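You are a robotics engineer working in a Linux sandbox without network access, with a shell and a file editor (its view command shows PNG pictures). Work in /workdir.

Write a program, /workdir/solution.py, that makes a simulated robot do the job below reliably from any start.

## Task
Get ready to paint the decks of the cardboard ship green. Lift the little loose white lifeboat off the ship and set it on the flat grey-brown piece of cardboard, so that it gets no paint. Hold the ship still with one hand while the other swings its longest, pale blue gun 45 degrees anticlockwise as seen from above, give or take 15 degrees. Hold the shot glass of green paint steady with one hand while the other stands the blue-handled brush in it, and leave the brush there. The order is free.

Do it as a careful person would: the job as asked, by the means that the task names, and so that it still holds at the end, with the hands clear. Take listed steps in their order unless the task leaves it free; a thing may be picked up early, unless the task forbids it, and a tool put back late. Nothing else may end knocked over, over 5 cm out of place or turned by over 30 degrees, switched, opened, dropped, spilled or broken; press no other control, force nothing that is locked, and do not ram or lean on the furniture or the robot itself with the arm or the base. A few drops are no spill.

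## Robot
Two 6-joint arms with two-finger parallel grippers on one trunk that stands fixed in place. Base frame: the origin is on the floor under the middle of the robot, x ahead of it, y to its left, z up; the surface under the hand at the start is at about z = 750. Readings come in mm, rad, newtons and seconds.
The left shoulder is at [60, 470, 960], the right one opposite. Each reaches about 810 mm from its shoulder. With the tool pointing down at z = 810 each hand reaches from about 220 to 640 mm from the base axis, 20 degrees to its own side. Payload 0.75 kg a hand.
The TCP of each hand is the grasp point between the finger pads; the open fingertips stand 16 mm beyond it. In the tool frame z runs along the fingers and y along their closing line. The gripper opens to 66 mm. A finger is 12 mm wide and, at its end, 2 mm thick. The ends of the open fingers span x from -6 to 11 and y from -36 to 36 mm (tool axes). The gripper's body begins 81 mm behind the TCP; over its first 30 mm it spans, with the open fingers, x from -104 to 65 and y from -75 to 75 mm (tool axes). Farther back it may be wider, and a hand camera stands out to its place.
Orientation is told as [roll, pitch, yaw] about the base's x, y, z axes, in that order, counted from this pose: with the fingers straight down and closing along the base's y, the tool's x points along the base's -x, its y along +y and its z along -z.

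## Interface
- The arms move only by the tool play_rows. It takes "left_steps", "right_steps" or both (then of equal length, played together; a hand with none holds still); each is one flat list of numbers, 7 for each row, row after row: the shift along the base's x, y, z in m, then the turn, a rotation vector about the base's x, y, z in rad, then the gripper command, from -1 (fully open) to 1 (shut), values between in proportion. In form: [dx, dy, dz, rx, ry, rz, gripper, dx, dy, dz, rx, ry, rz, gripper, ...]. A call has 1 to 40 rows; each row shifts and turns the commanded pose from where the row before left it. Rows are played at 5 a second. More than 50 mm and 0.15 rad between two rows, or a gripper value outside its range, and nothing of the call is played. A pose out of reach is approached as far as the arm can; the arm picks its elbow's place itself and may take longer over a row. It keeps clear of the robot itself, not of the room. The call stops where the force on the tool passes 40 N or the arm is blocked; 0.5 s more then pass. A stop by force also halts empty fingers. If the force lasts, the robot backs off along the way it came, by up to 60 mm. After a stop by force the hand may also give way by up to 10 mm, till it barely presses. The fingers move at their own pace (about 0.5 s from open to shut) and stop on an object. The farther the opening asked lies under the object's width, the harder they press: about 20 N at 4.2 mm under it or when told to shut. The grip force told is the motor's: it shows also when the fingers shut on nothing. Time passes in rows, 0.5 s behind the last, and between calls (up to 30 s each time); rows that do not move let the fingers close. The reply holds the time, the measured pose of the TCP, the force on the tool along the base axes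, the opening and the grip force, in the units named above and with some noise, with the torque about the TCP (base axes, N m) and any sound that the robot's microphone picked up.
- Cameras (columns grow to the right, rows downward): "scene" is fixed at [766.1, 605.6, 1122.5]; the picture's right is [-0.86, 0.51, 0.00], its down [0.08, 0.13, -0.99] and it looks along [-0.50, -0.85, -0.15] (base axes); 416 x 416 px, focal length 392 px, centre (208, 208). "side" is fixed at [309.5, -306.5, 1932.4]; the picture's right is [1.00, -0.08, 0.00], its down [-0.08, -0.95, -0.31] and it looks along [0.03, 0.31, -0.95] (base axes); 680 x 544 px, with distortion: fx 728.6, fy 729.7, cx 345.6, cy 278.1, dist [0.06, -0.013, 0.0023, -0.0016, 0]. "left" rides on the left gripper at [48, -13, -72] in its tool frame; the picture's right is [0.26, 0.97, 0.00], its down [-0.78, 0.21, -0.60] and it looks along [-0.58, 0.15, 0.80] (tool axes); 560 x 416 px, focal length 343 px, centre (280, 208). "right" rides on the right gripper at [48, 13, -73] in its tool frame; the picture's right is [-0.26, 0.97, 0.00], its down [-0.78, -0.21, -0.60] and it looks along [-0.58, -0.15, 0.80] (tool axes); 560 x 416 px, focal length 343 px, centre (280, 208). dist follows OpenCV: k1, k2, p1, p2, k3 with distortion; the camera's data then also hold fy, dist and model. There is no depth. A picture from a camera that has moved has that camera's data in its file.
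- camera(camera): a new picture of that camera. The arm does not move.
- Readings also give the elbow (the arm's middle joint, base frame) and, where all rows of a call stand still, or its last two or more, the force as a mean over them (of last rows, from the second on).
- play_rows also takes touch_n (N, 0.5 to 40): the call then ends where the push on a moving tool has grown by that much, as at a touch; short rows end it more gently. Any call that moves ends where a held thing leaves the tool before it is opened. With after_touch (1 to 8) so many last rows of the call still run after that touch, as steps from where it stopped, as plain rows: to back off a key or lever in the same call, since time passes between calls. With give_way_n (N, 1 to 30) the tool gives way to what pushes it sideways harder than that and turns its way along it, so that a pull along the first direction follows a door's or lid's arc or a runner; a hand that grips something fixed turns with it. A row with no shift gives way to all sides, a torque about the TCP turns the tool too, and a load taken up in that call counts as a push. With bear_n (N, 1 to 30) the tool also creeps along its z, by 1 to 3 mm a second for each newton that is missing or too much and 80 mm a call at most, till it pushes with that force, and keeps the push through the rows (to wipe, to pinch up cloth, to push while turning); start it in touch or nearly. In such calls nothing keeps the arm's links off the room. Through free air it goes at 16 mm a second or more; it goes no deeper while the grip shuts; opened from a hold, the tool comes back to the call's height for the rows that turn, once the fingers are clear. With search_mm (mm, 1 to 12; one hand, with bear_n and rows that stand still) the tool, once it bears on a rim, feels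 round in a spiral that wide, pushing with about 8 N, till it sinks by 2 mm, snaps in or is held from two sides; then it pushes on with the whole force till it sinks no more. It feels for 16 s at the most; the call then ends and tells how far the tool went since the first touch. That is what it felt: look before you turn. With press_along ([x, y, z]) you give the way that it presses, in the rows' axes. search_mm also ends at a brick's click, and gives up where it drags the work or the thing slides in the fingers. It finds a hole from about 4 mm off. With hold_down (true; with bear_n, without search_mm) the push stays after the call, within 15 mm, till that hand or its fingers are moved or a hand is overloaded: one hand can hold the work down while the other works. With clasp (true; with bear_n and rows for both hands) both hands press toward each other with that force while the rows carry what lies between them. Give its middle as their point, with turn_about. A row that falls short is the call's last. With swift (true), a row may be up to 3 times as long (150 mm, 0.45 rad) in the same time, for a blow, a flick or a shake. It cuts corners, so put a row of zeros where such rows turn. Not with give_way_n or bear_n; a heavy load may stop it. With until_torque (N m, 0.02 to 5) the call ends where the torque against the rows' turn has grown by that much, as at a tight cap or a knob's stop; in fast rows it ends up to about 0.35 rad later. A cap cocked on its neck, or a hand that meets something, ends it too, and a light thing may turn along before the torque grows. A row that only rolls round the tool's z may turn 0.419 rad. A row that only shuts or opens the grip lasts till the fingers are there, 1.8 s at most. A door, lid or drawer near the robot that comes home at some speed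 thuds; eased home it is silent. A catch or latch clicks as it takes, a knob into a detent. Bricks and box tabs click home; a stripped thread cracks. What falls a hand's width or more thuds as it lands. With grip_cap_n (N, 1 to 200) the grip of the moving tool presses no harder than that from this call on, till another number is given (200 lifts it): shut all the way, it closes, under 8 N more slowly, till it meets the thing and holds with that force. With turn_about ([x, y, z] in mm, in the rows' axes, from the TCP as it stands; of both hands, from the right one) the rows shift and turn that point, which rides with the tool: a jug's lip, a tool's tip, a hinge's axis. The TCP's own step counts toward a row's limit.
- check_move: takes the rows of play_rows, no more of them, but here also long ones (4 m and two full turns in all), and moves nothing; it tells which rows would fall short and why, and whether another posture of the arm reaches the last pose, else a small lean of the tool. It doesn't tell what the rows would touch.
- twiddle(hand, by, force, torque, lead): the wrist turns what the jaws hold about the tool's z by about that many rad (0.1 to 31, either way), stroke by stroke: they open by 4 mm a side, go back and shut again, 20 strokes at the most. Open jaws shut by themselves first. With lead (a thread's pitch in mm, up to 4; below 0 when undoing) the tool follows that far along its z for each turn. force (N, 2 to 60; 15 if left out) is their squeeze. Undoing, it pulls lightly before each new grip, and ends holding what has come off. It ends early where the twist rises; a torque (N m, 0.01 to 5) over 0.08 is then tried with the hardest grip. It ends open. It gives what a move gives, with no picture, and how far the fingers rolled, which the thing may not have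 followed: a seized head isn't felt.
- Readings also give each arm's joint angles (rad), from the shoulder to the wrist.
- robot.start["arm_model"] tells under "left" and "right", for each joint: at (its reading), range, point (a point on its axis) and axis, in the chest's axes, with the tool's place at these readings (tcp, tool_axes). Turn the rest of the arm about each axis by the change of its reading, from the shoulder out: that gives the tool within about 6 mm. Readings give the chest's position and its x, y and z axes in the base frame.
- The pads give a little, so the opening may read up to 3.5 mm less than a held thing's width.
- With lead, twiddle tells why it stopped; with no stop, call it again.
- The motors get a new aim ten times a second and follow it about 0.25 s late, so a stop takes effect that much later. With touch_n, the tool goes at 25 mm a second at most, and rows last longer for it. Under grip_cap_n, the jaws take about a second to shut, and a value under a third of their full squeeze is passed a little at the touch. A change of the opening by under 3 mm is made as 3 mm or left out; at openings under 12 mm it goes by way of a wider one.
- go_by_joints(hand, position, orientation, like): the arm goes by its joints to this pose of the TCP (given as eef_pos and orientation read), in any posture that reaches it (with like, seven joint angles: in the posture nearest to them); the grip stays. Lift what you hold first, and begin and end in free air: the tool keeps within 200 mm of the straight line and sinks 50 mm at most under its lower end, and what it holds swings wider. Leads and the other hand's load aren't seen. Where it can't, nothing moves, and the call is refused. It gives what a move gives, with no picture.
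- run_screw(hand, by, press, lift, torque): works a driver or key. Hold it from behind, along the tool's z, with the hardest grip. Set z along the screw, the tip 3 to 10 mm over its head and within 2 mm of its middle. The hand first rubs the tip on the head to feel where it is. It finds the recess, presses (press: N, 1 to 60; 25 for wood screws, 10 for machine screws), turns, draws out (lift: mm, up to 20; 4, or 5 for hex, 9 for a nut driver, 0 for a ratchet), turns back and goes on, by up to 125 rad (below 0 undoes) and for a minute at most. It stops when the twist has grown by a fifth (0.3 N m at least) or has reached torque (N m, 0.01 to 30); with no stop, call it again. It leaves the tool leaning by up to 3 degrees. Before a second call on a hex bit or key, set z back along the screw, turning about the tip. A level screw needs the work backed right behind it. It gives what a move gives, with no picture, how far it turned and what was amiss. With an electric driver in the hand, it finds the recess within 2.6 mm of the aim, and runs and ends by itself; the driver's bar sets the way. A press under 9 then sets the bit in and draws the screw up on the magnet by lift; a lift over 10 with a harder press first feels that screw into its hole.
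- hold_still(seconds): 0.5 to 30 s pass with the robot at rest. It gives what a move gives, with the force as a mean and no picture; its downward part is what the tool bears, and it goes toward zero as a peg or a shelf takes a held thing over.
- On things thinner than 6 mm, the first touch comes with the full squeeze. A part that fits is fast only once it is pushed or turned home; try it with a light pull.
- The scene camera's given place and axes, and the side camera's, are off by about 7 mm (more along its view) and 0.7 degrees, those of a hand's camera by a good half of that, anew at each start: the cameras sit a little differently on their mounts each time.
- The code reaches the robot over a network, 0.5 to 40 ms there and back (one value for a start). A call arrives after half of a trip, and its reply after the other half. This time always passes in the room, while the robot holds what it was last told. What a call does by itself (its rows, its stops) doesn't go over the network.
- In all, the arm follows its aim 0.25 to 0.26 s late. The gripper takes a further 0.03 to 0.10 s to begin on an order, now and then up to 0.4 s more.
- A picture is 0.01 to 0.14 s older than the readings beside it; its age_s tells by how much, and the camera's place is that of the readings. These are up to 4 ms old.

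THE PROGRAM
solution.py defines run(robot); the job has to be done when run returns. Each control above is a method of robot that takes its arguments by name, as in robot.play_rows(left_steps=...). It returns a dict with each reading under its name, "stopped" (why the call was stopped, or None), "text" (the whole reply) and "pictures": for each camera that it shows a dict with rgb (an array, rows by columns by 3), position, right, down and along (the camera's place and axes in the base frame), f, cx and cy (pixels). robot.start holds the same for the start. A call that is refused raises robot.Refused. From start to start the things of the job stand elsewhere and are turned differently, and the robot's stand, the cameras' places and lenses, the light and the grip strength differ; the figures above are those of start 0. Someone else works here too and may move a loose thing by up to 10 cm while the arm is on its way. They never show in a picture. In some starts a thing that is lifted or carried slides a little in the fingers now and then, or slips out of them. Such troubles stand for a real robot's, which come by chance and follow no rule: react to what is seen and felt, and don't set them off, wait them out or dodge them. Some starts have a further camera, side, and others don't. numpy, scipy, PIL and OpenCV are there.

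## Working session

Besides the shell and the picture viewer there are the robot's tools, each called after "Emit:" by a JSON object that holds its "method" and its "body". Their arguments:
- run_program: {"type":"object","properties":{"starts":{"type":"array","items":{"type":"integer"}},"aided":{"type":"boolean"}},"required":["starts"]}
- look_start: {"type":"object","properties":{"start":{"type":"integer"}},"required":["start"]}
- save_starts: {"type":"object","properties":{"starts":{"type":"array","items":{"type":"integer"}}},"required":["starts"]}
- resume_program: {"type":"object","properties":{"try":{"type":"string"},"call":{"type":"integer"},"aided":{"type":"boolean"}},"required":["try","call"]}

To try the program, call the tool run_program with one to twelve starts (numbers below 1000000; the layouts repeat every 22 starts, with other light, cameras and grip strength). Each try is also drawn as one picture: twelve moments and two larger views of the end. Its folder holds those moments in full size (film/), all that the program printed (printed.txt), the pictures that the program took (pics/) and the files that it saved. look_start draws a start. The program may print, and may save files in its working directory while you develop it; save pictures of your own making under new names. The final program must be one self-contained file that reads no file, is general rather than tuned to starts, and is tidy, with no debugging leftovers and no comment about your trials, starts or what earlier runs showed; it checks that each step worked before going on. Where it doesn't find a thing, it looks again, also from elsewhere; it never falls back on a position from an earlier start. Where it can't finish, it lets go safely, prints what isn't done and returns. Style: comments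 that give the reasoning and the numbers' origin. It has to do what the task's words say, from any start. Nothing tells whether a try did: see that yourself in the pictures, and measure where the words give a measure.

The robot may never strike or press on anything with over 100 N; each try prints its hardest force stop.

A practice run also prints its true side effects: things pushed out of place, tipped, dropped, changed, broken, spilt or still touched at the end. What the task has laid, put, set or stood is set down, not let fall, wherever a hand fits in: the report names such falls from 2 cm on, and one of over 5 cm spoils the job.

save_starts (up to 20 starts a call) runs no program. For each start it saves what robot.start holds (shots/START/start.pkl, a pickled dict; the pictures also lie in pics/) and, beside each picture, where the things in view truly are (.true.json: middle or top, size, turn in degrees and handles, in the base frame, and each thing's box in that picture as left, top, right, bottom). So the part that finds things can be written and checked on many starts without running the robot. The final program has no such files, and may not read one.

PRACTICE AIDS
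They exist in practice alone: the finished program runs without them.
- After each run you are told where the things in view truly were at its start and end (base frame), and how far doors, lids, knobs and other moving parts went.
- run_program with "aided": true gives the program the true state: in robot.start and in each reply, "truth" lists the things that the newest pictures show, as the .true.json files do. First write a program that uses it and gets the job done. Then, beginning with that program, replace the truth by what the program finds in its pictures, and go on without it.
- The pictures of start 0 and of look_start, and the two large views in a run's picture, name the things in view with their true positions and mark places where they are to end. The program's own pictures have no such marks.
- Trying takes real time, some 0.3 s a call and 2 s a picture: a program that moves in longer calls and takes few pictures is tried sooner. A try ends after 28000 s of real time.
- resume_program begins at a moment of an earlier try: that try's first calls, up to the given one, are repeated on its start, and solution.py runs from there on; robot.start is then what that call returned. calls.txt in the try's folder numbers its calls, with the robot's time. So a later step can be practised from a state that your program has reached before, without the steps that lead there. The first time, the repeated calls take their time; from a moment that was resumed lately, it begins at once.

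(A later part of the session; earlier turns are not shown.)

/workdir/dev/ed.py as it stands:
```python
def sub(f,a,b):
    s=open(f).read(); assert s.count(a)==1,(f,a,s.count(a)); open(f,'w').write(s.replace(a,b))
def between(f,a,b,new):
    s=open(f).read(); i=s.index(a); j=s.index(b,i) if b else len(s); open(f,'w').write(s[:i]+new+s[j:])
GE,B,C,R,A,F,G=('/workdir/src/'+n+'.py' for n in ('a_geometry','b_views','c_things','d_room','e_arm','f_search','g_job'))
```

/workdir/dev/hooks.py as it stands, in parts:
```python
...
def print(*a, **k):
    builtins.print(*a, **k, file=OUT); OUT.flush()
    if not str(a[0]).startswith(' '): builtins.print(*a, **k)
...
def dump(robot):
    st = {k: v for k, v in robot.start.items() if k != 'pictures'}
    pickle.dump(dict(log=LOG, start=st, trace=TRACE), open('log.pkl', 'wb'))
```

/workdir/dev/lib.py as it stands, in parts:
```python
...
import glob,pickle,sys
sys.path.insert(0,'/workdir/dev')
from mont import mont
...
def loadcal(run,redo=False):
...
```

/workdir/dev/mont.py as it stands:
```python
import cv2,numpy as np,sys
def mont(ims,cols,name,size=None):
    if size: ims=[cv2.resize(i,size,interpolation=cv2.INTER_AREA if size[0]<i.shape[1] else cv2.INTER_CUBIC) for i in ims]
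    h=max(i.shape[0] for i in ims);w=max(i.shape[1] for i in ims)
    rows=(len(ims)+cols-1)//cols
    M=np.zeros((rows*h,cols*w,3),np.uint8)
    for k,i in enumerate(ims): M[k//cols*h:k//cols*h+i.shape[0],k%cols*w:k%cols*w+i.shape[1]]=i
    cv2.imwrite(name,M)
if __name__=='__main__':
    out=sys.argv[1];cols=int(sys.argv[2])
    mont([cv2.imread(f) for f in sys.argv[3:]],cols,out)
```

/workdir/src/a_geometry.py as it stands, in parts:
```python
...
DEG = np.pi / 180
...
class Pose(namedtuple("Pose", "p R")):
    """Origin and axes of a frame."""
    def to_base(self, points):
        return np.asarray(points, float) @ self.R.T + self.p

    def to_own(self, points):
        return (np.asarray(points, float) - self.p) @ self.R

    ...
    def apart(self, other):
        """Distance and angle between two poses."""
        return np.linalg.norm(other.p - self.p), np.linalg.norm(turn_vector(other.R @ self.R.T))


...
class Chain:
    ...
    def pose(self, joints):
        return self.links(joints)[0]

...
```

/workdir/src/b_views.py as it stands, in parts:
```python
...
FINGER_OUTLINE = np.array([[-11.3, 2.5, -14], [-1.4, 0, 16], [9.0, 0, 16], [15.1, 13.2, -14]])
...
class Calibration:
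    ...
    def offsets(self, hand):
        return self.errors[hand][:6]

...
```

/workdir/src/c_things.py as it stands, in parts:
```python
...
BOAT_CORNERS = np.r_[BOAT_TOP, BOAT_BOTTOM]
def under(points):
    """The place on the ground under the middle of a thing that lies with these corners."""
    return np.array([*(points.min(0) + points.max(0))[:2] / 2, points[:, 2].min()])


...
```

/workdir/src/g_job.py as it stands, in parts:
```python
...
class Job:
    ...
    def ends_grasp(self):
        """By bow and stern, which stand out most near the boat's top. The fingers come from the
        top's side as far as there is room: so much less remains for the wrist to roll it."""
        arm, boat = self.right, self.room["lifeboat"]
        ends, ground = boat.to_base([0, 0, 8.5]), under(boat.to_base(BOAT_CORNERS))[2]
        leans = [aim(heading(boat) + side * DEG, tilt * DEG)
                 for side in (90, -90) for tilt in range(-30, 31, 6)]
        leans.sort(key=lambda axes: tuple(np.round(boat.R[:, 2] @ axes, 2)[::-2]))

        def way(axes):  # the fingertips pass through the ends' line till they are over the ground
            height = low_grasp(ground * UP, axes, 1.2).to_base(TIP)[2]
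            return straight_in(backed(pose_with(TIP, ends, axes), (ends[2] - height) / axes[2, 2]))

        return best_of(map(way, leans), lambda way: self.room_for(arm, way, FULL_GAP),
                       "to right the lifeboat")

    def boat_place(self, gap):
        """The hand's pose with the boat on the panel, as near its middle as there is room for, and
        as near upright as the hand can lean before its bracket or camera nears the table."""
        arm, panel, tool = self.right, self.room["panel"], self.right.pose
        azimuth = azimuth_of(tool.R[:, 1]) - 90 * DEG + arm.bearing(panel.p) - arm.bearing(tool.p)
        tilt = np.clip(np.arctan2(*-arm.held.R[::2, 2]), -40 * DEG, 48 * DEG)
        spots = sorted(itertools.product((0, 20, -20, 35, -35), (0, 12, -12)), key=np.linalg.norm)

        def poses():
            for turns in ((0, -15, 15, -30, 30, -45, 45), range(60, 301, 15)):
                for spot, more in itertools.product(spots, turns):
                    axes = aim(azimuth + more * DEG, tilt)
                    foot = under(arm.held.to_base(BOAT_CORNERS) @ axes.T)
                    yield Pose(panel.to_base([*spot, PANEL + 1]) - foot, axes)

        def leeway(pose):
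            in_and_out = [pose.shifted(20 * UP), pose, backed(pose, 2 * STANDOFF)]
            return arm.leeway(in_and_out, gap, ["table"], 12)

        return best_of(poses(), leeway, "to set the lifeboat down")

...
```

Emit:
{"method": "run_program", "body": {"starts": [112,113,115,118,120,124,126,128], "aided": true}}

```text
start 112: the program ran to its end; ended at 350 s after 223 calls; force stops 0; side effects: none; picture: runs/030_start112/film.png
truly, at the start (base frame, mm): lifeboat middle [570.0, -118.0, 806.0], turned -90.0 degrees; cardboard test panel middle [256.0, 12.0, 751.0], turned 101.0 degrees; cardboard ship middle [585.0, 34.0, 843.0], turned -96.0 degrees; gun turret middle [593.0, 121.0, 849.0], turned to 0.0 degrees (shut 0.0, open 70.0); shot glass of paint middle [391.0, 107.0, 775.0], turned 154.0 degrees; flat paint brush middle [327.0, -146.0, 754.0], turned 3.0 degrees; red flag middle [584.0, 12.0, 938.0], turned -96.0 degrees
truly, at the end (base frame, mm): lifeboat middle [421.0, -21.0, 755.0], turned -96.0 degrees; cardboard test panel middle [256.0, 13.0, 751.0], turned 101.0 degrees; cardboard ship middle [585.0, 34.0, 843.0], turned -96.0 degrees; gun turret middle [593.0, 121.0, 849.0], turned to 0.0 degrees (shut 0.0, open 70.0); shot glass of paint middle [391.0, 107.0, 775.0], turned 154.0 degrees; flat paint brush middle [327.0, -146.0, 754.0], turned 3.0 degrees; red flag middle [584.0, 12.0, 938.0], turned -96.0 degrees; sponge middle [505.0, -325.0, 766.0]; rinse jar middle [640.0, -360.0, 792.0], turned -90.0 degrees; empty shot glass middle [540.0, -425.0, 775.0], turned -90.0 degrees
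truly, parts that move: gun turret turns from 0 (shut) to 70 (open) degrees: 0 at the start, 0 to 0 on the way, 0 at the end; lamp arm turns from 0 (shut) to 35 (open) degrees: 0 at the start, 0 to 0 on the way, 0 at the end; dryer switch slides from 0 (shut) to 22 (open) mm: -0 at the start, -0 to -0 on the way, -0 at the end
tip (90, 18, -40) 58
released at roll -58 true z [270.0, -9.0, 759.0]
tip (90, -18, -12) 66
released at roll -66 true z [391.0, -2.0, 756.0]
tip (-90, -6, 48) 126
released at roll -125 true z [416.0, -25.0, 755.0]
tip (-90, 24, 24) 180
ver
    self.lift_boat(); arm.travel(place.shifted(20 * UP))
    ~~~~~~~~~~~~~~^^
  File "solution.py", line 1526, in lift_boat
    arm.line(grasp.shifted(shift * astern + self.BOAT_LIFT * UP), step=4)
    ~~~~~~~~^^^^^^^^^^^^^^^^^^^^^^^^^^^^^^^^^^^^^^^^^^^^^^^^^^^^^^^^^^^^^
  File "solution.py", line 1056, in line
    self.follow([self.posture(pose) for pose in between(self.pose, pose, step)], learn)
    ~~~~~~~~~~~^^^^^^^^^^^^^^^^^^^^^^^^^^^^^^^^^^^^^^^^^^^^^^^^^^^^^^^^^^^^^^^^^^^^^^^^
  File "solution.py", line 1051, in follow
    self.play(commands + commands[-1:])
    ~~~~~~~~~^^^^^^^^^^^^^^^^^^^^^^^^^^
  File "solution.py", line 1037, in play
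    raise Trouble(f"the {self.hand} arm was stopped: {reply['stopped'] or 'out of reach'}")
<run_path>.Trouble: the right arm was stopped: stopped in row 4 (right hand): the held thing left the tool; the commanded pose is now the measured one

start 113: the program ran to its end; ended at 294 s after 187 calls; force stops 0; side effects: lifeboat doesn't lie flat; picture: runs/030_start113/film.png
truly, at the start (base frame, mm): lifeboat middle [570.0, -218.0, 806.0], turned -90.0 degrees; cardboard test panel middle [239.0, -58.0, 751.0], turned -139.0 degrees; cardboard ship middle [585.0, -66.0, 843.0], turned -96.0 degrees; gun turret middle [593.0, 21.0, 849.0], turned to 0.0 degrees (shut 0.0, open 70.0); shot glass of paint middle [425.0, 103.0, 775.0], turned 3.0 degrees; flat paint brush middle [408.0, -245.0, 754.0], turned 73.0 degrees; dryer switch middle [565.0, -816.0, 800.0], slid to -0.0 (shut 0.0, open 22.0); round paint brush middle [465.0, -596.0, 753.0], turned 88.0 degrees; red paint pot cap middle [560.0, -615.0, 798.0], turned -90.0 degrees; red paint pot middle [560.0, -615.0, 775.0], turned -90.0 degrees; hair dryer middle [586.0, -773.0, 778.0], turned -90.0 degrees; empty shot glass middle [540.0, -525.0, 775.0], turned -90.0 degrees
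truly, at the end (base frame, mm): lifeboat middle [255.0, -42.0, 759.0], turned -113.0 degrees; cardboard test panel middle [239.0, -60.0, 751.0], turned -140.0 degrees; cardboard ship middle [585.0, -66.0, 843.0], turned -96.0 degrees; gun turret middle [593.0, 21.0, 849.0], turned to -0.0 degrees (shut 0.0, open 70.0); shot glass of paint middle [425.0, 103.0, 775.0], turned 3.0 degrees; flat paint brush middle [408.0, -245.0, 754.0], turned 73.0 degrees
truly, parts that move: gun turret turns from 0 (shut) to 70 (open) degrees: 0 at the start, 0 to 0 on the way, -0 at the end; dryer switch slides from 0 (shut) to 22 (open) mm: -0 at the start, -0 to -0 on the way, -0 at the end; lamp arm turns from 0 (shut) to 35 (open) degrees: 0 at the start, 0 to 0 on the way, 0 at the end
tip (-90, -24, 48) 72
released at roll -72 true z [395.0, -71.0, 756.0]
truth differs [ 1.  -7.1 -1.5] 1
tip (-90, -12, -12) 72
released at roll -72 true z [253.0, -35.0, 759.0]
truth differs [-0.6 -4.7  0.9] 0
tip (-90, -24, 48) 144
n run
    try: real_run(robot)
         ~~~~~~~~^^^^^^^
  File "solution.py", line 1810, in run
    undone = Job(robot).work()
  File "solution.py", line 1949, in work
    roll_over(self, spot, want); pictures(self)
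    ~~~~~~~~~^^^^^^^^^^^^^^^^^^
  File "solution.py", line 1927, in roll_over
    self.lift_boat(); arm.travel(place.shifted(20 * UP))
                      ~~~~~~~~~~^^^^^^^^^^^^^^^^^^^^^^^^
  File "solution.py", line 1100, in travel
    self.follow(leg)
    ~~~~~~~~~~~^^^^^
  File "solution.py", line 1051, in follow
    self.play(commands + commands[-1:])
    ~~~~~~~~~^^^^^^^^^^^^^^^^^^^^^^^^^^
  File "solution.py", line 1037, in play
    raise Trouble(f"the {self.hand} arm was stopped: {reply['stopped'] or 'out of reach'}")
<run_path>.Trouble: the right arm was stopped: stopped in row 5 (right hand): the held thing left the tool; the commanded pose is now the measured one

start 115: the program ran to its end; ended at 435 s after 275 calls; force stops 0; side effects: none; picture: runs/030_start115/film.png
truly, at the start (base frame, mm): lifeboat middle [520.0, -118.0, 806.0], turned -90.0 degrees; cardboard test panel middle [270.0, -147.0, 751.0], turned -169.0 degrees; cardboard ship middle [535.0, 34.0, 843.0], turned -96.0 degrees; gun turret middle [543.0, 121.0, 849.0], turned to 0.0 degrees (shut 0.0, open 70.0); shot glass of paint middle [336.0, 113.0, 775.0], turned -11.0 degrees; flat paint brush middle [409.0, -113.0, 754.0], turned 83.0 degrees; dryer switch middle [515.0, -716.0, 800.0], slid to -0.0 (shut 0.0, open 22.0); red flag middle [534.0, 12.0, 938.0], turned -96.0 degrees; red paint pot cap middle [510.0, -515.0, 798.0], turned -90.0 degrees; hair dryer middle [536.0, -673.0, 778.0], turned -90.0 degrees; round paint brush middle [415.0, -496.0, 753.0], turned 88.0 degrees; red paint pot middle [510.0, -515.0, 775.0], turned -90.0 degrees; empty shot glass middle [490.0, -425.0, 775.0], turned -90.0 degrees; hot glue gun middle [517.0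, -920.0, 764.0], turned -90.0 degrees; grey paint pot cap middle [620.0, -500.0, 798.0], turned -90.0 degrees
truly, at the end (base frame, mm): lifeboat middle [270.0, -129.0, 757.0], turned 177.0 degrees; cardboard test panel middle [274.0, -153.0, 751.0], turned -169.0 degrees; cardboard ship middle [535.0, 34.0, 843.0], turned -95.0 degrees; gun turret middle [543.0, 121.0, 849.0], turned to -0.3 degrees (shut 0.0, open 70.0); shot glass of paint middle [336.0, 113.0, 775.0], turned -11.0 degrees; flat paint brush middle [409.0, -113.0, 754.0], turned 83.0 degrees; sponge middle [455.0, -325.0, 766.0]; red flag middle [535.0, 13.0, 938.0], turned -95.0 degrees; empty shot glass middle [490.0, -425.0, 775.0], turned -90.0 degrees; rinse jar middle [590.0, -360.0, 792.0], turned -90.0 degrees; round paint brush middle [415.0, -496.0, 753.0], turned 88.0 degrees; lamp arm middle [634.0, 418.0, 1353.0], turned to 0.0 degrees (shut 0.0, open 35.0)
truly, parts that move: gun turret turns from 0 (shut) to 70 (open) degrees: 0 at the start, -0.3 to 0 on the way, -0.3 at the end; dryer switch slides from 0 (shut) to 22 (open) mm: -0 at the start, -0 to -0 on the way, -0 at the end; lamp arm turns from 0 (shut) to 35 (open) degrees: 0 at the start, 0 to 0 on the way, 0 at the end
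tip (-90, -30, 48) 78
released at roll -78 true z [267.0, -131.0, 759.0]
tip (90, 12, 12) 72
truth differs [ -6.2 -28.7   0.9] 1
released at roll -72 true z [253.0, -133.0, 759.0]
tip (-90, -24, 48) 144
released at roll -144 true z [248.0, -128.0, 757.0]
tip (-90, 12, 12) 180
released at roll 180 true z [269.0, -123.0, 757.0]
"solution.py", line 1566, in carry_boat
    self.lift_boat()
    ~~~~~~~~~~~~~~^^
  File "solution.py", line 1526, in lift_boat
    arm.line(grasp.shifted(shift * astern + self.BOAT_LIFT * UP), step=4)
    ~~~~~~~~^^^^^^^^^^^^^^^^^^^^^^^^^^^^^^^^^^^^^^^^^^^^^^^^^^^^^^^^^^^^^
  File "solution.py", line 1056, in line
    self.follow([self.posture(pose) for pose in between(self.pose, pose, step)], learn)
    ~~~~~~~~~~~^^^^^^^^^^^^^^^^^^^^^^^^^^^^^^^^^^^^^^^^^^^^^^^^^^^^^^^^^^^^^^^^^^^^^^^^
  File "solution.py", line 1051, in follow
    self.play(commands + commands[-1:])
    ~~~~~~~~~^^^^^^^^^^^^^^^^^^^^^^^^^^
  File "solution.py", line 1037, in play
    raise Trouble(f"the {self.hand} arm was stopped: {reply['stopped'] or 'out of reach'}")
<run_path>.Trouble: the right arm was stopped: stopped in row 4 (right hand): the held thing left the tool; the commanded pose is now the measured one

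start 118: the program ran to its end; ended at 293 s after 188 calls; force stops 0; side effects: none; picture: runs/030_start118/film.png
truly, at the start (base frame, mm): lifeboat middle [570.0, -168.0, 806.0], turned -90.0 degrees; cardboard test panel middle [280.0, -97.0, 751.0], turned -38.0 degrees; cardboard ship middle [585.0, -16.0, 843.0], turned -96.0 degrees; gun turret middle [593.0, 71.0, 849.0], turned to 0.0 degrees (shut 0.0, open 70.0); shot glass of paint middle [402.0, 108.0, 775.0], turned 14.0 degrees; flat paint brush middle [425.0, -130.0, 754.0], turned -95.0 degrees; red flag middle [584.0, -38.0, 938.0], turned -96.0 degrees; sponge middle [505.0, -375.0, 766.0]
truly, at the end (base frame, mm): lifeboat middle [280.0, -89.0, 757.0], turned 72.0 degrees; cardboard test panel middle [282.0, -86.0, 751.0], turned -38.0 degrees; cardboard ship middle [585.0, -16.0, 843.0], turned -95.0 degrees; gun turret middle [593.0, 71.0, 849.0], turned to -0.0 degrees (shut 0.0, open 70.0); shot glass of paint middle [402.0, 108.0, 775.0], turned 14.0 degrees; flat paint brush middle [425.0, -130.0, 754.0], turned -95.0 degrees; red flag middle [584.0, -38.0, 938.0], turned -95.0 degrees; sponge middle [505.0, -375.0, 766.0]
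truly, parts that move: gun turret turns from 0 (shut) to 70 (open) degrees: 0 at the start, 0 to 0 on the way, -0 at the end; lamp arm turns from 0 (shut) to 35 (open) degrees: 0 at the start, 0 to 0 on the way, 0 at the end
tip (-90, -18, 48) 66
released at roll -66 true z [258.0, -79.0, 759.0]
truth differs [4.3 3.3 0.9] -6
tip (-90, 0, 0) 72
released at roll -73 true z [260.0, -79.0, 759.0]
tip (-90, -30, 48) 150
n run
    try: real_run(robot)
         ~~~~~~~~^^^^^^^
  File "solution.py", line 1810, in run
    undone = Job(robot).work()
  File "solution.py", line 1949, in work
    roll_over(self, spot, want); pictures(self)
    ~~~~~~~~~^^^^^^^^^^^^^^^^^^
  File "solution.py", line 1927, in roll_over
    self.lift_boat(); arm.travel(place.shifted(20 * UP))
                      ~~~~~~~~~~^^^^^^^^^^^^^^^^^^^^^^^^
  File "solution.py", line 1100, in travel
    self.follow(leg)
    ~~~~~~~~~~~^^^^^
  File "solution.py", line 1051, in follow
    self.play(commands + commands[-1:])
    ~~~~~~~~~^^^^^^^^^^^^^^^^^^^^^^^^^^
  File "solution.py", line 1037, in play
    raise Trouble(f"the {self.hand} arm was stopped: {reply['stopped'] or 'out of reach'}")
<run_path>.Trouble: the right arm was stopped: stopped in row 6 (right hand): the held thing left the tool; the commanded pose is now the measured one

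start 120: the program ran to its end; ended at 519 s after 330 calls; force stops 0; side effects: none; picture: runs/030_start120/film.png
truly, at the start (base frame, mm): lifeboat middle [570.0, -168.0, 806.0], turned -90.0 degrees; cardboard test panel middle [296.0, -85.0, 751.0], turned -31.0 degrees; cardboard ship middle [585.0, -16.0, 843.0], turned -96.0 degrees; gun turret middle [593.0, 71.0, 849.0], turned to 0.0 degrees (shut 0.0, open 70.0); shot glass of paint middle [436.0, 150.0, 775.0], turned -173.0 degrees; flat paint brush middle [459.0, -163.0, 754.0], turned 83.0 degrees; red flag middle [584.0, -38.0, 938.0], turned -96.0 degrees
truly, at the end (base frame, mm): lifeboat middle [296.0, -85.0, 757.0], turned -154.0 degrees; cardboard test panel middle [302.0, -85.0, 751.0], turned -31.0 degrees; cardboard ship middle [585.0, -16.0, 843.0], turned -96.0 degrees; gun turret middle [593.0, 71.0, 849.0], turned to 0.0 degrees (shut 0.0, open 70.0); shot glass of paint middle [436.0, 150.0, 775.0], turned -173.0 degrees; flat paint brush middle [459.0, -163.0, 754.0], turned 83.0 degrees; round paint brush middle [465.0, -546.0, 753.0], turned 88.0 degrees; red paint pot cap middle [560.0, -565.0, 798.0], turned -90.0 degrees; sponge middle [505.0, -375.0, 766.0]; empty shot glass middle [540.0, -475.0, 775.0], turned -90.0 degrees; red paint pot middle [560.0, -565.0, 775.0], turned -90.0 degrees
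truly, parts that move: gun turret turns from 0 (shut) to 70 (open) degrees: 0 at the start, 0 to 0 on the way, 0 at the end; lamp arm turns from 0 (shut) to 35 (open) degrees: 0 at the start, 0 to 0 on the way, 0 at the end
tip (90, 30, -40) 70
released at roll -70 true z [299.0, -62.0, 759.0]
tip (90, -18, -12) 66
released at roll -66 true z [373.0, -212.0, 756.0]
tip (-90, -30, 48) 150
released at roll -150 true z [365.0, -222.0, 755.0]
tip (-90, -12, -12) 180
released at roll -180 true z [324.0, -110.0, 757.0]
released at roll 102 true z [308.0, -91.0, 759.0]
released at roll 0 true z [296.0, -85.0, 757.0]
All steps are done and checked.

start 124: the program ran to its end; ended at 396 s after 261 calls; force stops 0; side effects: none; picture: runs/030_start124/film.png
truly, at the start (base frame, mm): lifeboat middle [520.0, -168.0, 806.0], turned -90.0 degrees; cardboard test panel middle [292.0, -221.0, 751.0], turned 12.0 degrees; cardboard ship middle [535.0, -16.0, 843.0], turned -96.0 degrees; gun turret middle [543.0, 71.0, 849.0], turned to 0.0 degrees (shut 0.0, open 70.0); shot glass of paint middle [401.0, 63.0, 775.0], turned -28.0 degrees; flat paint brush middle [410.0, -163.0, 754.0], turned 83.0 degrees; red flag middle [534.0, -38.0, 938.0], turned -96.0 degrees; sponge middle [455.0, -375.0, 766.0]
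truly, at the end (base frame, mm): lifeboat middle [293.0, -243.0, 757.0], turned 158.0 degrees; cardboard test panel middle [316.0, -214.0, 751.0], turned 11.0 degrees; cardboard ship middle [535.0, -16.0, 843.0], turned -95.0 degrees; gun turret middle [543.0, 71.0, 849.0], turned to 0.0 degrees (shut 0.0, open 70.0); shot glass of paint middle [401.0, 63.0, 775.0], turned -28.0 degrees; flat paint brush middle [410.0, -163.0, 754.0], turned 84.0 degrees; sponge middle [455.0, -375.0, 766.0]; empty shot glass middle [490.0, -475.0, 775.0], turned -90.0 degrees; round paint brush middle [415.0, -546.0, 753.0], turned 88.0 degrees; red flag middle [534.0, -38.0, 938.0], turned -95.0 degrees; rinse jar middle [590.0, -410.0, 792.0], turned -90.0 degrees; red paint pot cap middle [510.0, -565.0, 798.0], turned -90.0 degrees; lamp arm middle [634.0, 369.0, 1353.0], turned to 0.0 degrees (shut 0.0, open 35.0)
truly, parts that move: gun turret turns from 0 (shut) to 70 (open) degrees: 0 at the start, 0 to 0 on the way, 0 at the end; lamp arm turns from 0 (shut) to 35 (open) degrees: 0 at the start, 0 to 0 on the way, 0 at the end
tip (-90, -24, 48) 72
released at roll -72 true z [293.0, -204.0, 759.0]
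tip (90, -12, -12) 72
released at roll -72 true z [285.0, -220.0, 759.0]
tip (-90, -24, 48) 144
released at roll -144 true z [316.0, -193.0, 757.0]
tip (90, -12, -12) 180
released at roll 180 true z [289.0, -235.0, 757.0]
"solution.py", line 1566, in carry_boat
    self.lift_boat()
    ~~~~~~~~~~~~~~^^
  File "solution.py", line 1526, in lift_boat
    arm.line(grasp.shifted(shift * astern + self.BOAT_LIFT * UP), step=4)
    ~~~~~~~~^^^^^^^^^^^^^^^^^^^^^^^^^^^^^^^^^^^^^^^^^^^^^^^^^^^^^^^^^^^^^
  File "solution.py", line 1056, in line
    self.follow([self.posture(pose) for pose in between(self.pose, pose, step)], learn)
    ~~~~~~~~~~~^^^^^^^^^^^^^^^^^^^^^^^^^^^^^^^^^^^^^^^^^^^^^^^^^^^^^^^^^^^^^^^^^^^^^^^^
  File "solution.py", line 1051, in follow
    self.play(commands + commands[-1:])
    ~~~~~~~~~^^^^^^^^^^^^^^^^^^^^^^^^^^
  File "solution.py", line 1037, in play
    raise Trouble(f"the {self.hand} arm was stopped: {reply['stopped'] or 'out of reach'}")
<run_path>.Trouble: the right arm was stopped: stopped in row 4 (right hand): the held thing left the tool; the commanded pose is now the measured one

start 126: the program ran to its end; ended at 334 s after 219 calls; force stops 0; side effects: none; picture: runs/030_start126/film.png
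truly, at the start (base frame, mm): lifeboat middle [520.0, -118.0, 806.0], turned -90.0 degrees; cardboard test panel middle [255.0, -182.0, 751.0], turned -40.0 degrees; cardboard ship middle [535.0, 34.0, 843.0], turned -96.0 degrees; gun turret middle [543.0, 121.0, 849.0], turned to 0.0 degrees (shut 0.0, open 70.0); shot glass of paint middle [402.0, 130.0, 775.0], turned -58.0 degrees; flat paint brush middle [383.0, -61.0, 754.0], turned 89.0 degrees; red flag middle [534.0, 12.0, 938.0], turned -96.0 degrees; sponge middle [455.0, -325.0, 766.0]; lamp arm middle [634.0, 418.0, 1353.0], turned to 0.0 degrees (shut 0.0, open 35.0)
truly, at the end (base frame, mm): lifeboat middle [225.0, -175.0, 757.0], turned 51.0 degrees; cardboard test panel middle [250.0, -177.0, 751.0], turned -42.0 degrees; cardboard ship middle [535.0, 34.0, 843.0], turned -96.0 degrees; gun turret middle [543.0, 121.0, 849.0], turned to 0.0 degrees (shut 0.0, open 70.0); shot glass of paint middle [402.0, 130.0, 775.0], turned -58.0 degrees; flat paint brush middle [383.0, -61.0, 754.0], turned 89.0 degrees; sponge middle [455.0, -325.0, 766.0]; empty shot glass middle [490.0, -425.0, 775.0], turned -90.0 degrees; round paint brush middle [415.0, -496.0, 753.0], turned 88.0 degrees; red flag middle [534.0, 12.0, 938.0], turned -96.0 degrees; rinse jar middle [590.0, -360.0, 792.0], turned -90.0 degrees; lamp arm middle [634.0, 418.0, 1353.0], turned to 0.0 degrees (shut 0.0, open 35.0); red paint pot cap middle [510.0, -515.0, 798.0], turned -90.0 degrees; red paint pot middle [510.0, -515.0, 775.0], turned -90.0 degrees
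truly, parts that move: gun turret turns from 0 (shut) to 70 (open) degrees: 0 at the start, 0 to 0 on the way, 0 at the end; lamp arm turns from 0 (shut) to 35 (open) degrees: 0 at the start, 0 to 0 on the way, 0 at the end; dryer switch slides from 0 (shut) to 22 (open) mm: -0 at the start, -0 to -0 on the way, -0 at the end
tip (-90, -24, 48) 72
released at roll -72 true z [257.0, -159.0, 759.0]
tip (90, 12, 12) 72
released at roll -72 true z [255.0, -184.0, 759.0]
tip (-90, -18, 48) 138
released at roll -138 true z [229.0, -180.0, 757.0]
tip (-90, 24, 24) 180
ver
    self.lift_boat(); arm.travel(place.shifted(20 * UP))
    ~~~~~~~~~~~~~~^^
  File "solution.py", line 1526, in lift_boat
    arm.line(grasp.shifted(shift * astern + self.BOAT_LIFT * UP), step=4)
    ~~~~~~~~^^^^^^^^^^^^^^^^^^^^^^^^^^^^^^^^^^^^^^^^^^^^^^^^^^^^^^^^^^^^^
  File "solution.py", line 1056, in line
    self.follow([self.posture(pose) for pose in between(self.pose, pose, step)], learn)
    ~~~~~~~~~~~^^^^^^^^^^^^^^^^^^^^^^^^^^^^^^^^^^^^^^^^^^^^^^^^^^^^^^^^^^^^^^^^^^^^^^^^
  File "solution.py", line 1051, in follow
    self.play(commands + commands[-1:])
    ~~~~~~~~~^^^^^^^^^^^^^^^^^^^^^^^^^^
  File "solution.py", line 1037, in play
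    raise Trouble(f"the {self.hand} arm was stopped: {reply['stopped'] or 'out of reach'}")
<run_path>.Trouble: the right arm was stopped: stopped in row 4 (right hand): the held thing left the tool; the commanded pose is now the measured one

start 128: the program ran to its end; ended at 299 s after 190 calls; force stops 0; side effects: lifeboat doesn't lie flat; picture: runs/030_start128/film.png
truly, at the start (base frame, mm): lifeboat middle [520.0, -168.0, 806.0], turned -90.0 degrees; cardboard test panel middle [279.0, -201.0, 751.0], turned 27.0 degrees; cardboard ship middle [535.0, -16.0, 843.0], turned -96.0 degrees; gun turret middle [543.0, 71.0, 849.0], turned to 0.0 degrees (shut 0.0, open 70.0); shot glass of paint middle [352.0, 37.0, 775.0], turned -4.0 degrees; flat paint brush middle [410.0, -163.0, 754.0], turned 83.0 degrees; red flag middle [534.0, -38.0, 938.0], turned -96.0 degrees; sponge middle [455.0, -375.0, 766.0]
truly, at the end (base frame, mm): lifeboat middle [331.0, -227.0, 758.0], turned -108.0 degrees; cardboard test panel middle [280.0, -198.0, 751.0], turned 27.0 degrees; cardboard ship middle [535.0, -16.0, 843.0], turned -95.0 degrees; gun turret middle [543.0, 71.0, 849.0], turned to -0.0 degrees (shut 0.0, open 70.0); shot glass of paint middle [352.0, 37.0, 775.0], turned -4.0 degrees; flat paint brush middle [410.0, -163.0, 754.0], turned 83.0 degrees; sponge middle [455.0, -375.0, 766.0]; empty shot glass middle [490.0, -475.0, 775.0], turned -90.0 degrees; rinse jar middle [590.0, -410.0, 792.0], turned -90.0 degrees; round paint brush middle [415.0, -546.0, 753.0], turned 88.0 degrees; lamp arm middle [634.0, 369.0, 1353.0], turned to 0.0 degrees (shut 0.0, open 35.0)
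truly, parts that move: gun turret turns from 0 (shut) to 70 (open) degrees: 0 at the start, 0 to 0 on the way, -0 at the end; lamp arm turns from 0 (shut) to 35 (open) degrees: 0 at the start, 0 to 0 on the way, 0 at the end
tip (-90, -30, 48) 78
released at roll -78 true z [313.0, -184.0, 759.0]
tip (-90, 12, 12) 72
released at roll -72 true z [260.0, -184.0, 759.0]
tip (-90, -24, 48) 144
n run
    try: real_run(robot)
         ~~~~~~~~^^^^^^^
  File "solution.py", line 1810, in run
    undone = Job(robot).work()
  File "solution.py", line 1949, in work
    roll_over(self, spot, want); pictures(self)
    ~~~~~~~~~^^^^^^^^^^^^^^^^^^
  File "solution.py", line 1927, in roll_over
    self.lift_boat(); arm.travel(place.shifted(20 * UP))
                      ~~~~~~~~~~^^^^^^^^^^^^^^^^^^^^^^^^
  File "solution.py", line 1100, in travel
    self.follow(leg)
    ~~~~~~~~~~~^^^^^
  File "solution.py", line 1051, in follow
    self.play(commands + commands[-1:])
    ~~~~~~~~~^^^^^^^^^^^^^^^^^^^^^^^^^^
  File "solution.py", line 1037, in play
    raise Trouble(f"the {self.hand} arm was stopped: {reply['stopped'] or 'out of reach'}")
<run_path>.Trouble: the right arm was stopped: stopped in row 7 (right hand): the held thing left the tool; the commanded pose is now the measured one
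```

```bash
cd /workdir; cat > dev/g3.py <<'EOF'
from lib import *
for run in sys.argv[1:]:
    cal,V,D=loadcal(run); T=[e for e in D['trace'] if e['hand']=='right']; ch=cal.chains['right']; L=D['log']
    for i,e in enumerate(T):
        if i and e['gap']<50 and T[i-1]['gap']>60 and 'boat' in L[e['n']-1]:
            P=ch.pose(e['reading']+cal.offsets('right')); b=Pose(*L[e['n']-1]['boat'])
            j=i
            while j<len(T)-1 and T[j+1]['gap']<50: j+=1
            g=under(b.to_base(BOAT_CORNERS))[2]
            tr=lambda e,n: np.array(e['truth'].get(n,{}).get('centre',[np.nan]*3))
            print(run[-3:],'roll %4.0f'%(np.arctan2(b.R[2,1],b.R[2,2])/DEG),'d.up %5.2f'%(P.R[:,2]@b.R[:,2]),'tilt %3.0f'%(np.arcsin(-P.R[2,0])/DEG),'vertex',P.to_own(b.to_base([0,0,10])).round(1),'low %.1f'%(P.to_base(FINGER_OUTLINE[1:3])[:,2].min()-g),
              'gaps',[t['gap'] for t in T[i:j+1]][:7],'LOST' if T[j]['stopped'] else 'ok','panel',(tr(e,'cardboard test panel')-tr(T[i-4],'cardboard test panel'))[:2],(tr(T[min(j+2,len(T)-1)],'cardboard test panel')-tr(e,'cardboard test panel'))[:2])
EOF
cd dev; (python -W ignore g3.py 029_start{103,106,111} 030_start{112,113,115} > /tmp/a.txt &  python -W ignore g3.py 030_start{118,120,124,126,128} > /tmp/b.txt; wait); cat /tmp/a.txt /tmp/b.txt | sort -k5 -n | cut -c1-200
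```

```text
112 roll    0 d.up -0.95 tilt  18 vertex [3.1 0.3 9.1] low 1.6 gaps [44.7, 44.7, 44.7, 44.7, 44.7, 44.7, 44.7] ok panel [0. 0.] [0. 0.]
118 roll    0 d.up -0.95 tilt -18 vertex [ 5.   1.5 10.1] low 2.4 gaps [44.8, 44.8, 44.8, 44.8, 44.8, 44.8, 44.1] ok panel [-1.  1.] [2. 3.]
103 roll    0 d.up -0.91 tilt -24 vertex [ 5.7 -0.3  9.7] low 1.4 gaps [44.8, 44.8, 44.8, 44.8, 44.8, 44.8, 44.8] ok panel [ 0. -2.] [0. 3.]
106 roll    0 d.up -0.91 tilt -24 vertex [ 6.2 -0.4 11. ] low 2.3 gaps [44.8, 44.8, 44.8, 44.8, 44.8, 44.8, 44.8] ok panel [0. 1.] [0. 1.]
111 roll    0 d.up -0.91 tilt -24 vertex [ 6.1 -0.6 10.1] low 1.5 gaps [44.8, 44.8, 44.8, 44.8, 44.8, 44.8, 44.8] ok panel [0. 0.] [0. 1.]
113 roll    0 d.up -0.91 tilt -24 vertex [ 3.5  0.5 11.5] low 3.9 gaps [44.9, 44.9, 44.9, 44.9, 44.9, 44.9, 44.9] ok panel [ 2. -4.] [0. 0.]
124 roll    0 d.up -0.91 tilt -24 vertex [ 2.4  0.2 10.7] low 3.6 gaps [44.8, 44.8, 44.8, 44.8, 44.8, 44.8, 44.8] ok panel [ 0. -3.] [3. 2.]
126 roll    0 d.up -0.91 tilt -24 vertex [ 4.   0.9 10.4] low 2.7 gaps [44.7, 44.7, 44.7, 44.7, 44.7, 44.7, 44.7] ok panel [-1.  2.] [0. 0.]
115 roll    0 d.up -0.87 tilt -30 vertex [ 3.7  1.2 10. ] low 2.3 gaps [44.8, 44.8, 44.8, 44.8, 44.8, 44.8, 44.8] ok panel [ 0. -1.] [0. 0.]
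120 roll    0 d.up -0.87 tilt  30 vertex [ 3.3 -0.   8.4] low 0.6 gaps [44.6, 44.6, 44.6, 44.6, 44.6, 44.6, 44.6] ok panel [0. 0.] [7. 0.]
128 roll    0 d.up -0.87 tilt -30 vertex [ 4.  -0.7  9.8] low 1.9 gaps [44.8, 44.8, 44.8, 44.8, 44.8, 44.1, 44.1] ok panel [0. 0.] [1. 1.]
103 roll   72 d.up -0.75 tilt -30 vertex [ 2.6 -0.4 13. ] low 3.0 gaps [44.7, 44.7, 44.7, 44.7, 44.7, 44.7, 44.7] ok panel [3. 0.] [0. 0.]
120 roll   72 d.up -0.74 tilt -30 vertex [ 2.3 -0.8 10.9] low 1.4 gaps [44.6, 44.6, 44.6, 44.6, 44.6, 44.6, 44.6] ok panel [0. 0.] [0. 0.]
112 roll  -72 d.up -0.58 tilt -18 vertex [ 3.4 -0.4  9.8] low 0.3 gaps [44.7, 44.7, 44.7, 44.7, 44.7, 44.7, 44.7] ok panel [0. 1.] [0. 0.]
120 roll  -72 d.up -0.58 tilt -18 vertex [ 2.6 -0.2 10.5] low 1.1 gaps [44.6, 44.6, 44.6, 44.6, 44.6, 44.6, 44.6] ok panel [-1.  0.] [0. 0.]
124 roll  -72 d.up -0.50 tilt -12 vertex [-0.2 -1.2 12.5] low 4.0 gaps [44.8, 44.8, 44.8, 44.8, 44.8, 44.8, 44.8] ok panel [10.  6.] [0. 0.]
128 roll  -72 d.up -0.50 tilt  12 vertex [ 5.5  1.7 10.8] low 1.8 gaps [44.8, 44.8, 44.8, 44.8, 44.8, 44.8, 44.8] ok panel [0. 1.] [0. 0.]
118 roll  -72 d.up -0.30 tilt  -0 vertex [ 4.3  1.8 10.7] low 2.3 gaps [44.8, 44.8, 44.8, 44.8, 44.8, 44.8, 44.8] ok panel [2. 2.] [0. 0.]
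112 roll  -72 d.up -0.21 tilt  -5 vertex [ 6.7  2.4 13.1] low 3.9 gaps [44.7, 44.7, 44.7, 44.7, 44.7, 44.7, 44.7] ok panel [0. 0.] [0. 0.]
113 roll  -72 d.up -0.10 tilt -12 vertex [ 5.  -0.7 10.8] low 1.1 gaps [44.9, 44.9, 44.9, 44.9, 44.9, 44.9, 44.9] ok panel [0. 0.] [-3. -3.]
115 roll  -72 d.up -0.10 tilt  12 vertex [ 1.6  1.1 11.7] low 1.9 gaps [44.6, 44.6, 44.6, 44.6, 44.6, 44.6, 44.6] ok panel [-1. -1.] [0. 0.]
126 roll  -72 d.up -0.10 tilt  12 vertex [ 3.3 -0.7 11.9] low 2.4 gaps [44.7, 44.7, 44.7, 44.7, 44.7, 44.7, 44.7] ok panel [0. 0.] [0. 0.]
126 roll  -72 d.up  0.01 tilt -18 vertex [ 3.2 -0.5 14.4] low 4.7 gaps [44.7, 44.7, 44.7, 44.7, 44.7, 44.7, 44.7] ok panel [0. 0.] [0. 0.]
113 roll  -72 d.up  0.11 tilt -24 vertex [ 3.  -1.2 14. ] low 4.0 gaps [43.5, 43.5, 43.5, 43.5, 11.6] LOST panel [3. 7.] [-1.  0.]
115 roll  -72 d.up  0.11 tilt -24 vertex [ 4.3  1.  12.7] low 2.3 gaps [44.8, 44.8, 44.8, 44.8, 44.8, 44.8, 44.8] ok panel [-2. -3.] [ 0. -3.]
124 roll  -72 d.up  0.11 tilt -24 vertex [ 4.6 -0.1 14.6] low 3.9 gaps [44.5, 44.5, 44.5, 44.5, 44.5, 44.5, 44.5] ok panel [7. 3.] [-4.  0.]
128 roll  -72 d.up  0.11 tilt -24 vertex [ 4.8 -0.8 13. ] low 2.3 gaps [44.4, 44.4, 44.4, 44.4, 44.4, 44.4, 6.3] LOST panel [0. 1.] [0. 0.]
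103 roll  -72 d.up  0.21 tilt -30 vertex [ 8.6 -0.4 14.7] low 1.5 gaps [44.7, 44.7, 44.7, 44.5, 44.7, 44.7, 44.7] ok panel [ 3. -1.] [0. 0.]
106 roll  -72 d.up  0.21 tilt -30 vertex [ 8.2 -0.4 15.3] low 2.3 gaps [35.4] LOST panel [7. 0.] [0. 0.]
111 roll  -72 d.up  0.21 tilt -30 vertex [ 7.6 -0.5 14.2] low 1.6 gaps [44.8, 44.8, 44.8, 44.8, 44.8, 15.4] LOST panel [-1. -1.] [0. 0.]
120 roll  -72 d.up  0.21 tilt -30 vertex [ 4.4 -0.9 11.6] low 0.9 gaps [44.6, 44.6, 44.6, 44.6, 44.6, 44.6, 44.6] ok panel [0. 0.] [0. 0.]
118 roll  -72 d.up  0.22 tilt -30 vertex [ 2.8 -0.5 12.2] low 2.2 gaps [44.8, 44.8, 44.8, 15.5] LOST panel [-3.  3.] [0. 0.]
120 roll  180 d.up  0.86 tilt -30 vertex [ 3.1 -0.4 19.9] low 1.2 gaps [41.0, 41.0, 41.0, 41.0, 41.0, 41.0, 41.0] ok panel [0. 0.] [0. 0.]
103 roll  180 d.up  0.87 tilt -30 vertex [ 1.6 -0.1 19.8] low 1.8 gaps [42.1, 42.1, 42.1, 42.1, 42.1, 42.0, 42.0] ok panel [0. 0.] [0. 0.]
115 roll  180 d.up  0.87 tilt -30 vertex [ 3.5 -0.9 21.4] low 2.3 gaps [41.6, 24.1] LOST panel [7. 1.] [ 0. -1.]
124 roll  180 d.up  0.87 tilt -30 vertex [ 2.6  0.  22.4] low 3.6 gaps [41.7, 6.2] LOST panel [ 2. -1.] [-1. -2.]
112 roll  180 d.up  0.91 tilt  24 vertex [ 4.5  0.  19.4] low 1.3 gaps [41.1, 20.4] LOST panel [0. 0.] [0. 0.]
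126 roll  180 d.up  0.91 tilt  24 vertex [ 5.2  1.  19.1] low 1.3 gaps [42.9, 20.8] LOST panel [0. 0.] [-4.  3.]
115 roll  180 d.up  0.98 tilt  12 vertex [ 3.9  0.9 18.8] low 1.7 gaps [44.1, 44.1, 44.1, 44.1, 44.1, 44.1, 44.1] ok panel [0. 1.] [0. 1.]
120 roll  180 d.up  0.98 tilt -12 vertex [ 4.4 -0.2 18.2] low 0.9 gaps [42.8, 42.8, 42.8, 42.8, 42.8, 42.8, 42.8] ok panel [0. 0.] [0. 0.]
124 roll  180 d.up  0.98 tilt -12 vertex [ 4.4 -1.9 20.6] low 3.3 gaps [43.7, 43.7, 43.7, 43.7, 43.7, 43.7, 43.7] ok panel [6. 2.] [1. 0.]
```

```bash
cd /workdir; python - <<'EOF'
import sys; sys.path.insert(0,'/workdir/dev')
from ed import *
sub(G,'range(-30, 31, 6)]','range(-18, 19, 6)]')
sub(G,'-40 * DEG, 48 * DEG)','-40 * DEG, 50 * DEG)')
EOF
cat > dev/h1.py <<'EOF'
# dataset of tipped boats: groups of far views + the close look
from lib import *
S=[]
for run in [f'029_start{s}' for s in (103,105,106,111)]+[f'030_start{s}' for s in (112,113,115,118,120,124,126,128)]+sys.argv[1:]:
    cal,V,D=loadcal(run); L=D['log']; k=0
    while k<len(L):
        if 'boat' not in L[k]: k+=1; continue
        b=Pose(*L[k]['boat']); g=[]
        while k<len(L) and 'boat' in L[k] and b.apart(Pose(*L[k]['boat']))[0]<1: g.append(k); k+=1
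        dist=[np.linalg.norm(V[j].camera.p-b.p) for j in g]
        far=[j for j,d in zip(g,dist) if d>170]; near=[j for j,d in zip(g,dist) if d<=170]
        S.append(dict(run=run,boat=tuple(b),far=far,near=near,room=L[g[0]]['room']))
        print(run,far,near,round(np.arctan2(b.R[2,1],b.R[2,2])/DEG),np.round(dist),end=' ; ' if len(S)%2 else '\n')
pickle.dump(S,open('/workdir/dev/tipset.pkl','wb'))
EOF
cd dev; python -W ignore h1.py | sed 's/0.._start//g'
```

```text
103 [] [15] 0 [138.] ; 103 [17, 18, 19] [20] -72 [236. 296. 266. 132.]
103 [22, 23, 24] [25] 180 [238. 297. 266. 127.] ; 103 [26, 27, 28] [29] 72 [236. 297. 267. 137.]
103 [30, 31, 32] [] 0 [237. 297. 267.] ; 105 [] [15] 0 [133.]
105 [17, 18, 19] [20] 72 [236. 295. 264. 133.] ; 106 [] [15] 0 [134.]
106 [17, 18, 19] [20] -72 [231. 290. 260. 129.] ; 111 [] [16] 0 [128.]
111 [18, 19, 20] [21] -72 [228. 286. 258. 125.] ; 112 [] [15] 0 [136.]
112 [16, 17, 18] [19] -72 [243. 300. 269. 136.] ; 112 [20, 21, 22] [23] -72 [242. 300. 268. 139.]
112 [24, 25, 26] [27] 180 [239. 300. 269. 134.] ; 113 [] [15] 0 [136.]
113 [16, 17, 18] [19] -72 [235. 293. 262. 132.] ; 113 [20, 21, 22] [23] -72 [234. 292. 262. 133.]
115 [] [15] 0 [131.] ; 115 [16, 17, 18] [] -72 [231. 284. 257.]
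115 [] [19, 20] -72 [135. 117.] ; 115 [21, 22, 23] [24] -72 [230. 286. 259. 125.]
115 [25, 26, 27] [28] 180 [231. 288. 257. 121.] ; 115 [29, 30, 31] [32] 180 [229. 289. 258. 122.]
118 [] [16] 0 [142.] ; 118 [17, 18, 19] [20] -72 [241. 297. 268. 136.]
118 [21, 22, 23] [24] -72 [240. 297. 267. 134.] ; 120 [] [15] 0 [126.]
120 [16, 17, 18] [19] -72 [230. 290. 260. 127.] ; 120 [20, 21, 22] [23] -72 [232. 289. 260. 126.]
120 [24, 25, 26] [27] 180 [231. 290. 259. 122.] ; 120 [28, 29, 30] [31] 180 [233. 289. 259. 123.]
120 [32, 33, 34] [35] 72 [233. 291. 259. 129.] ; 120 [36, 37, 38] [] 0 [232. 289. 259.]
124 [] [15] 0 [134.] ; 124 [16, 17, 18] [19] -72 [232. 290. 262. 127.]
124 [20, 21, 22] [23] -72 [233. 289. 261. 127.] ; 124 [24, 25, 26] [27] 180 [235. 290. 260. 123.]
124 [28, 29, 30] [31] 180 [235. 291. 261. 125.] ; 126 [] [15] 0 [134.]
126 [16, 17, 18] [19] -72 [235. 289. 261. 123.] ; 126 [20, 21, 22] [23] -72 [233. 292. 261. 130.]
126 [24, 25, 26] [27] 180 [233. 292. 261. 128.] ; 128 [] [15] 0 [134.]
128 [16, 17, 18] [19] -72 [231. 291. 261. 132.] ; 128 [20, 21, 22] [23] -72 [234. 290. 261. 128.]
```

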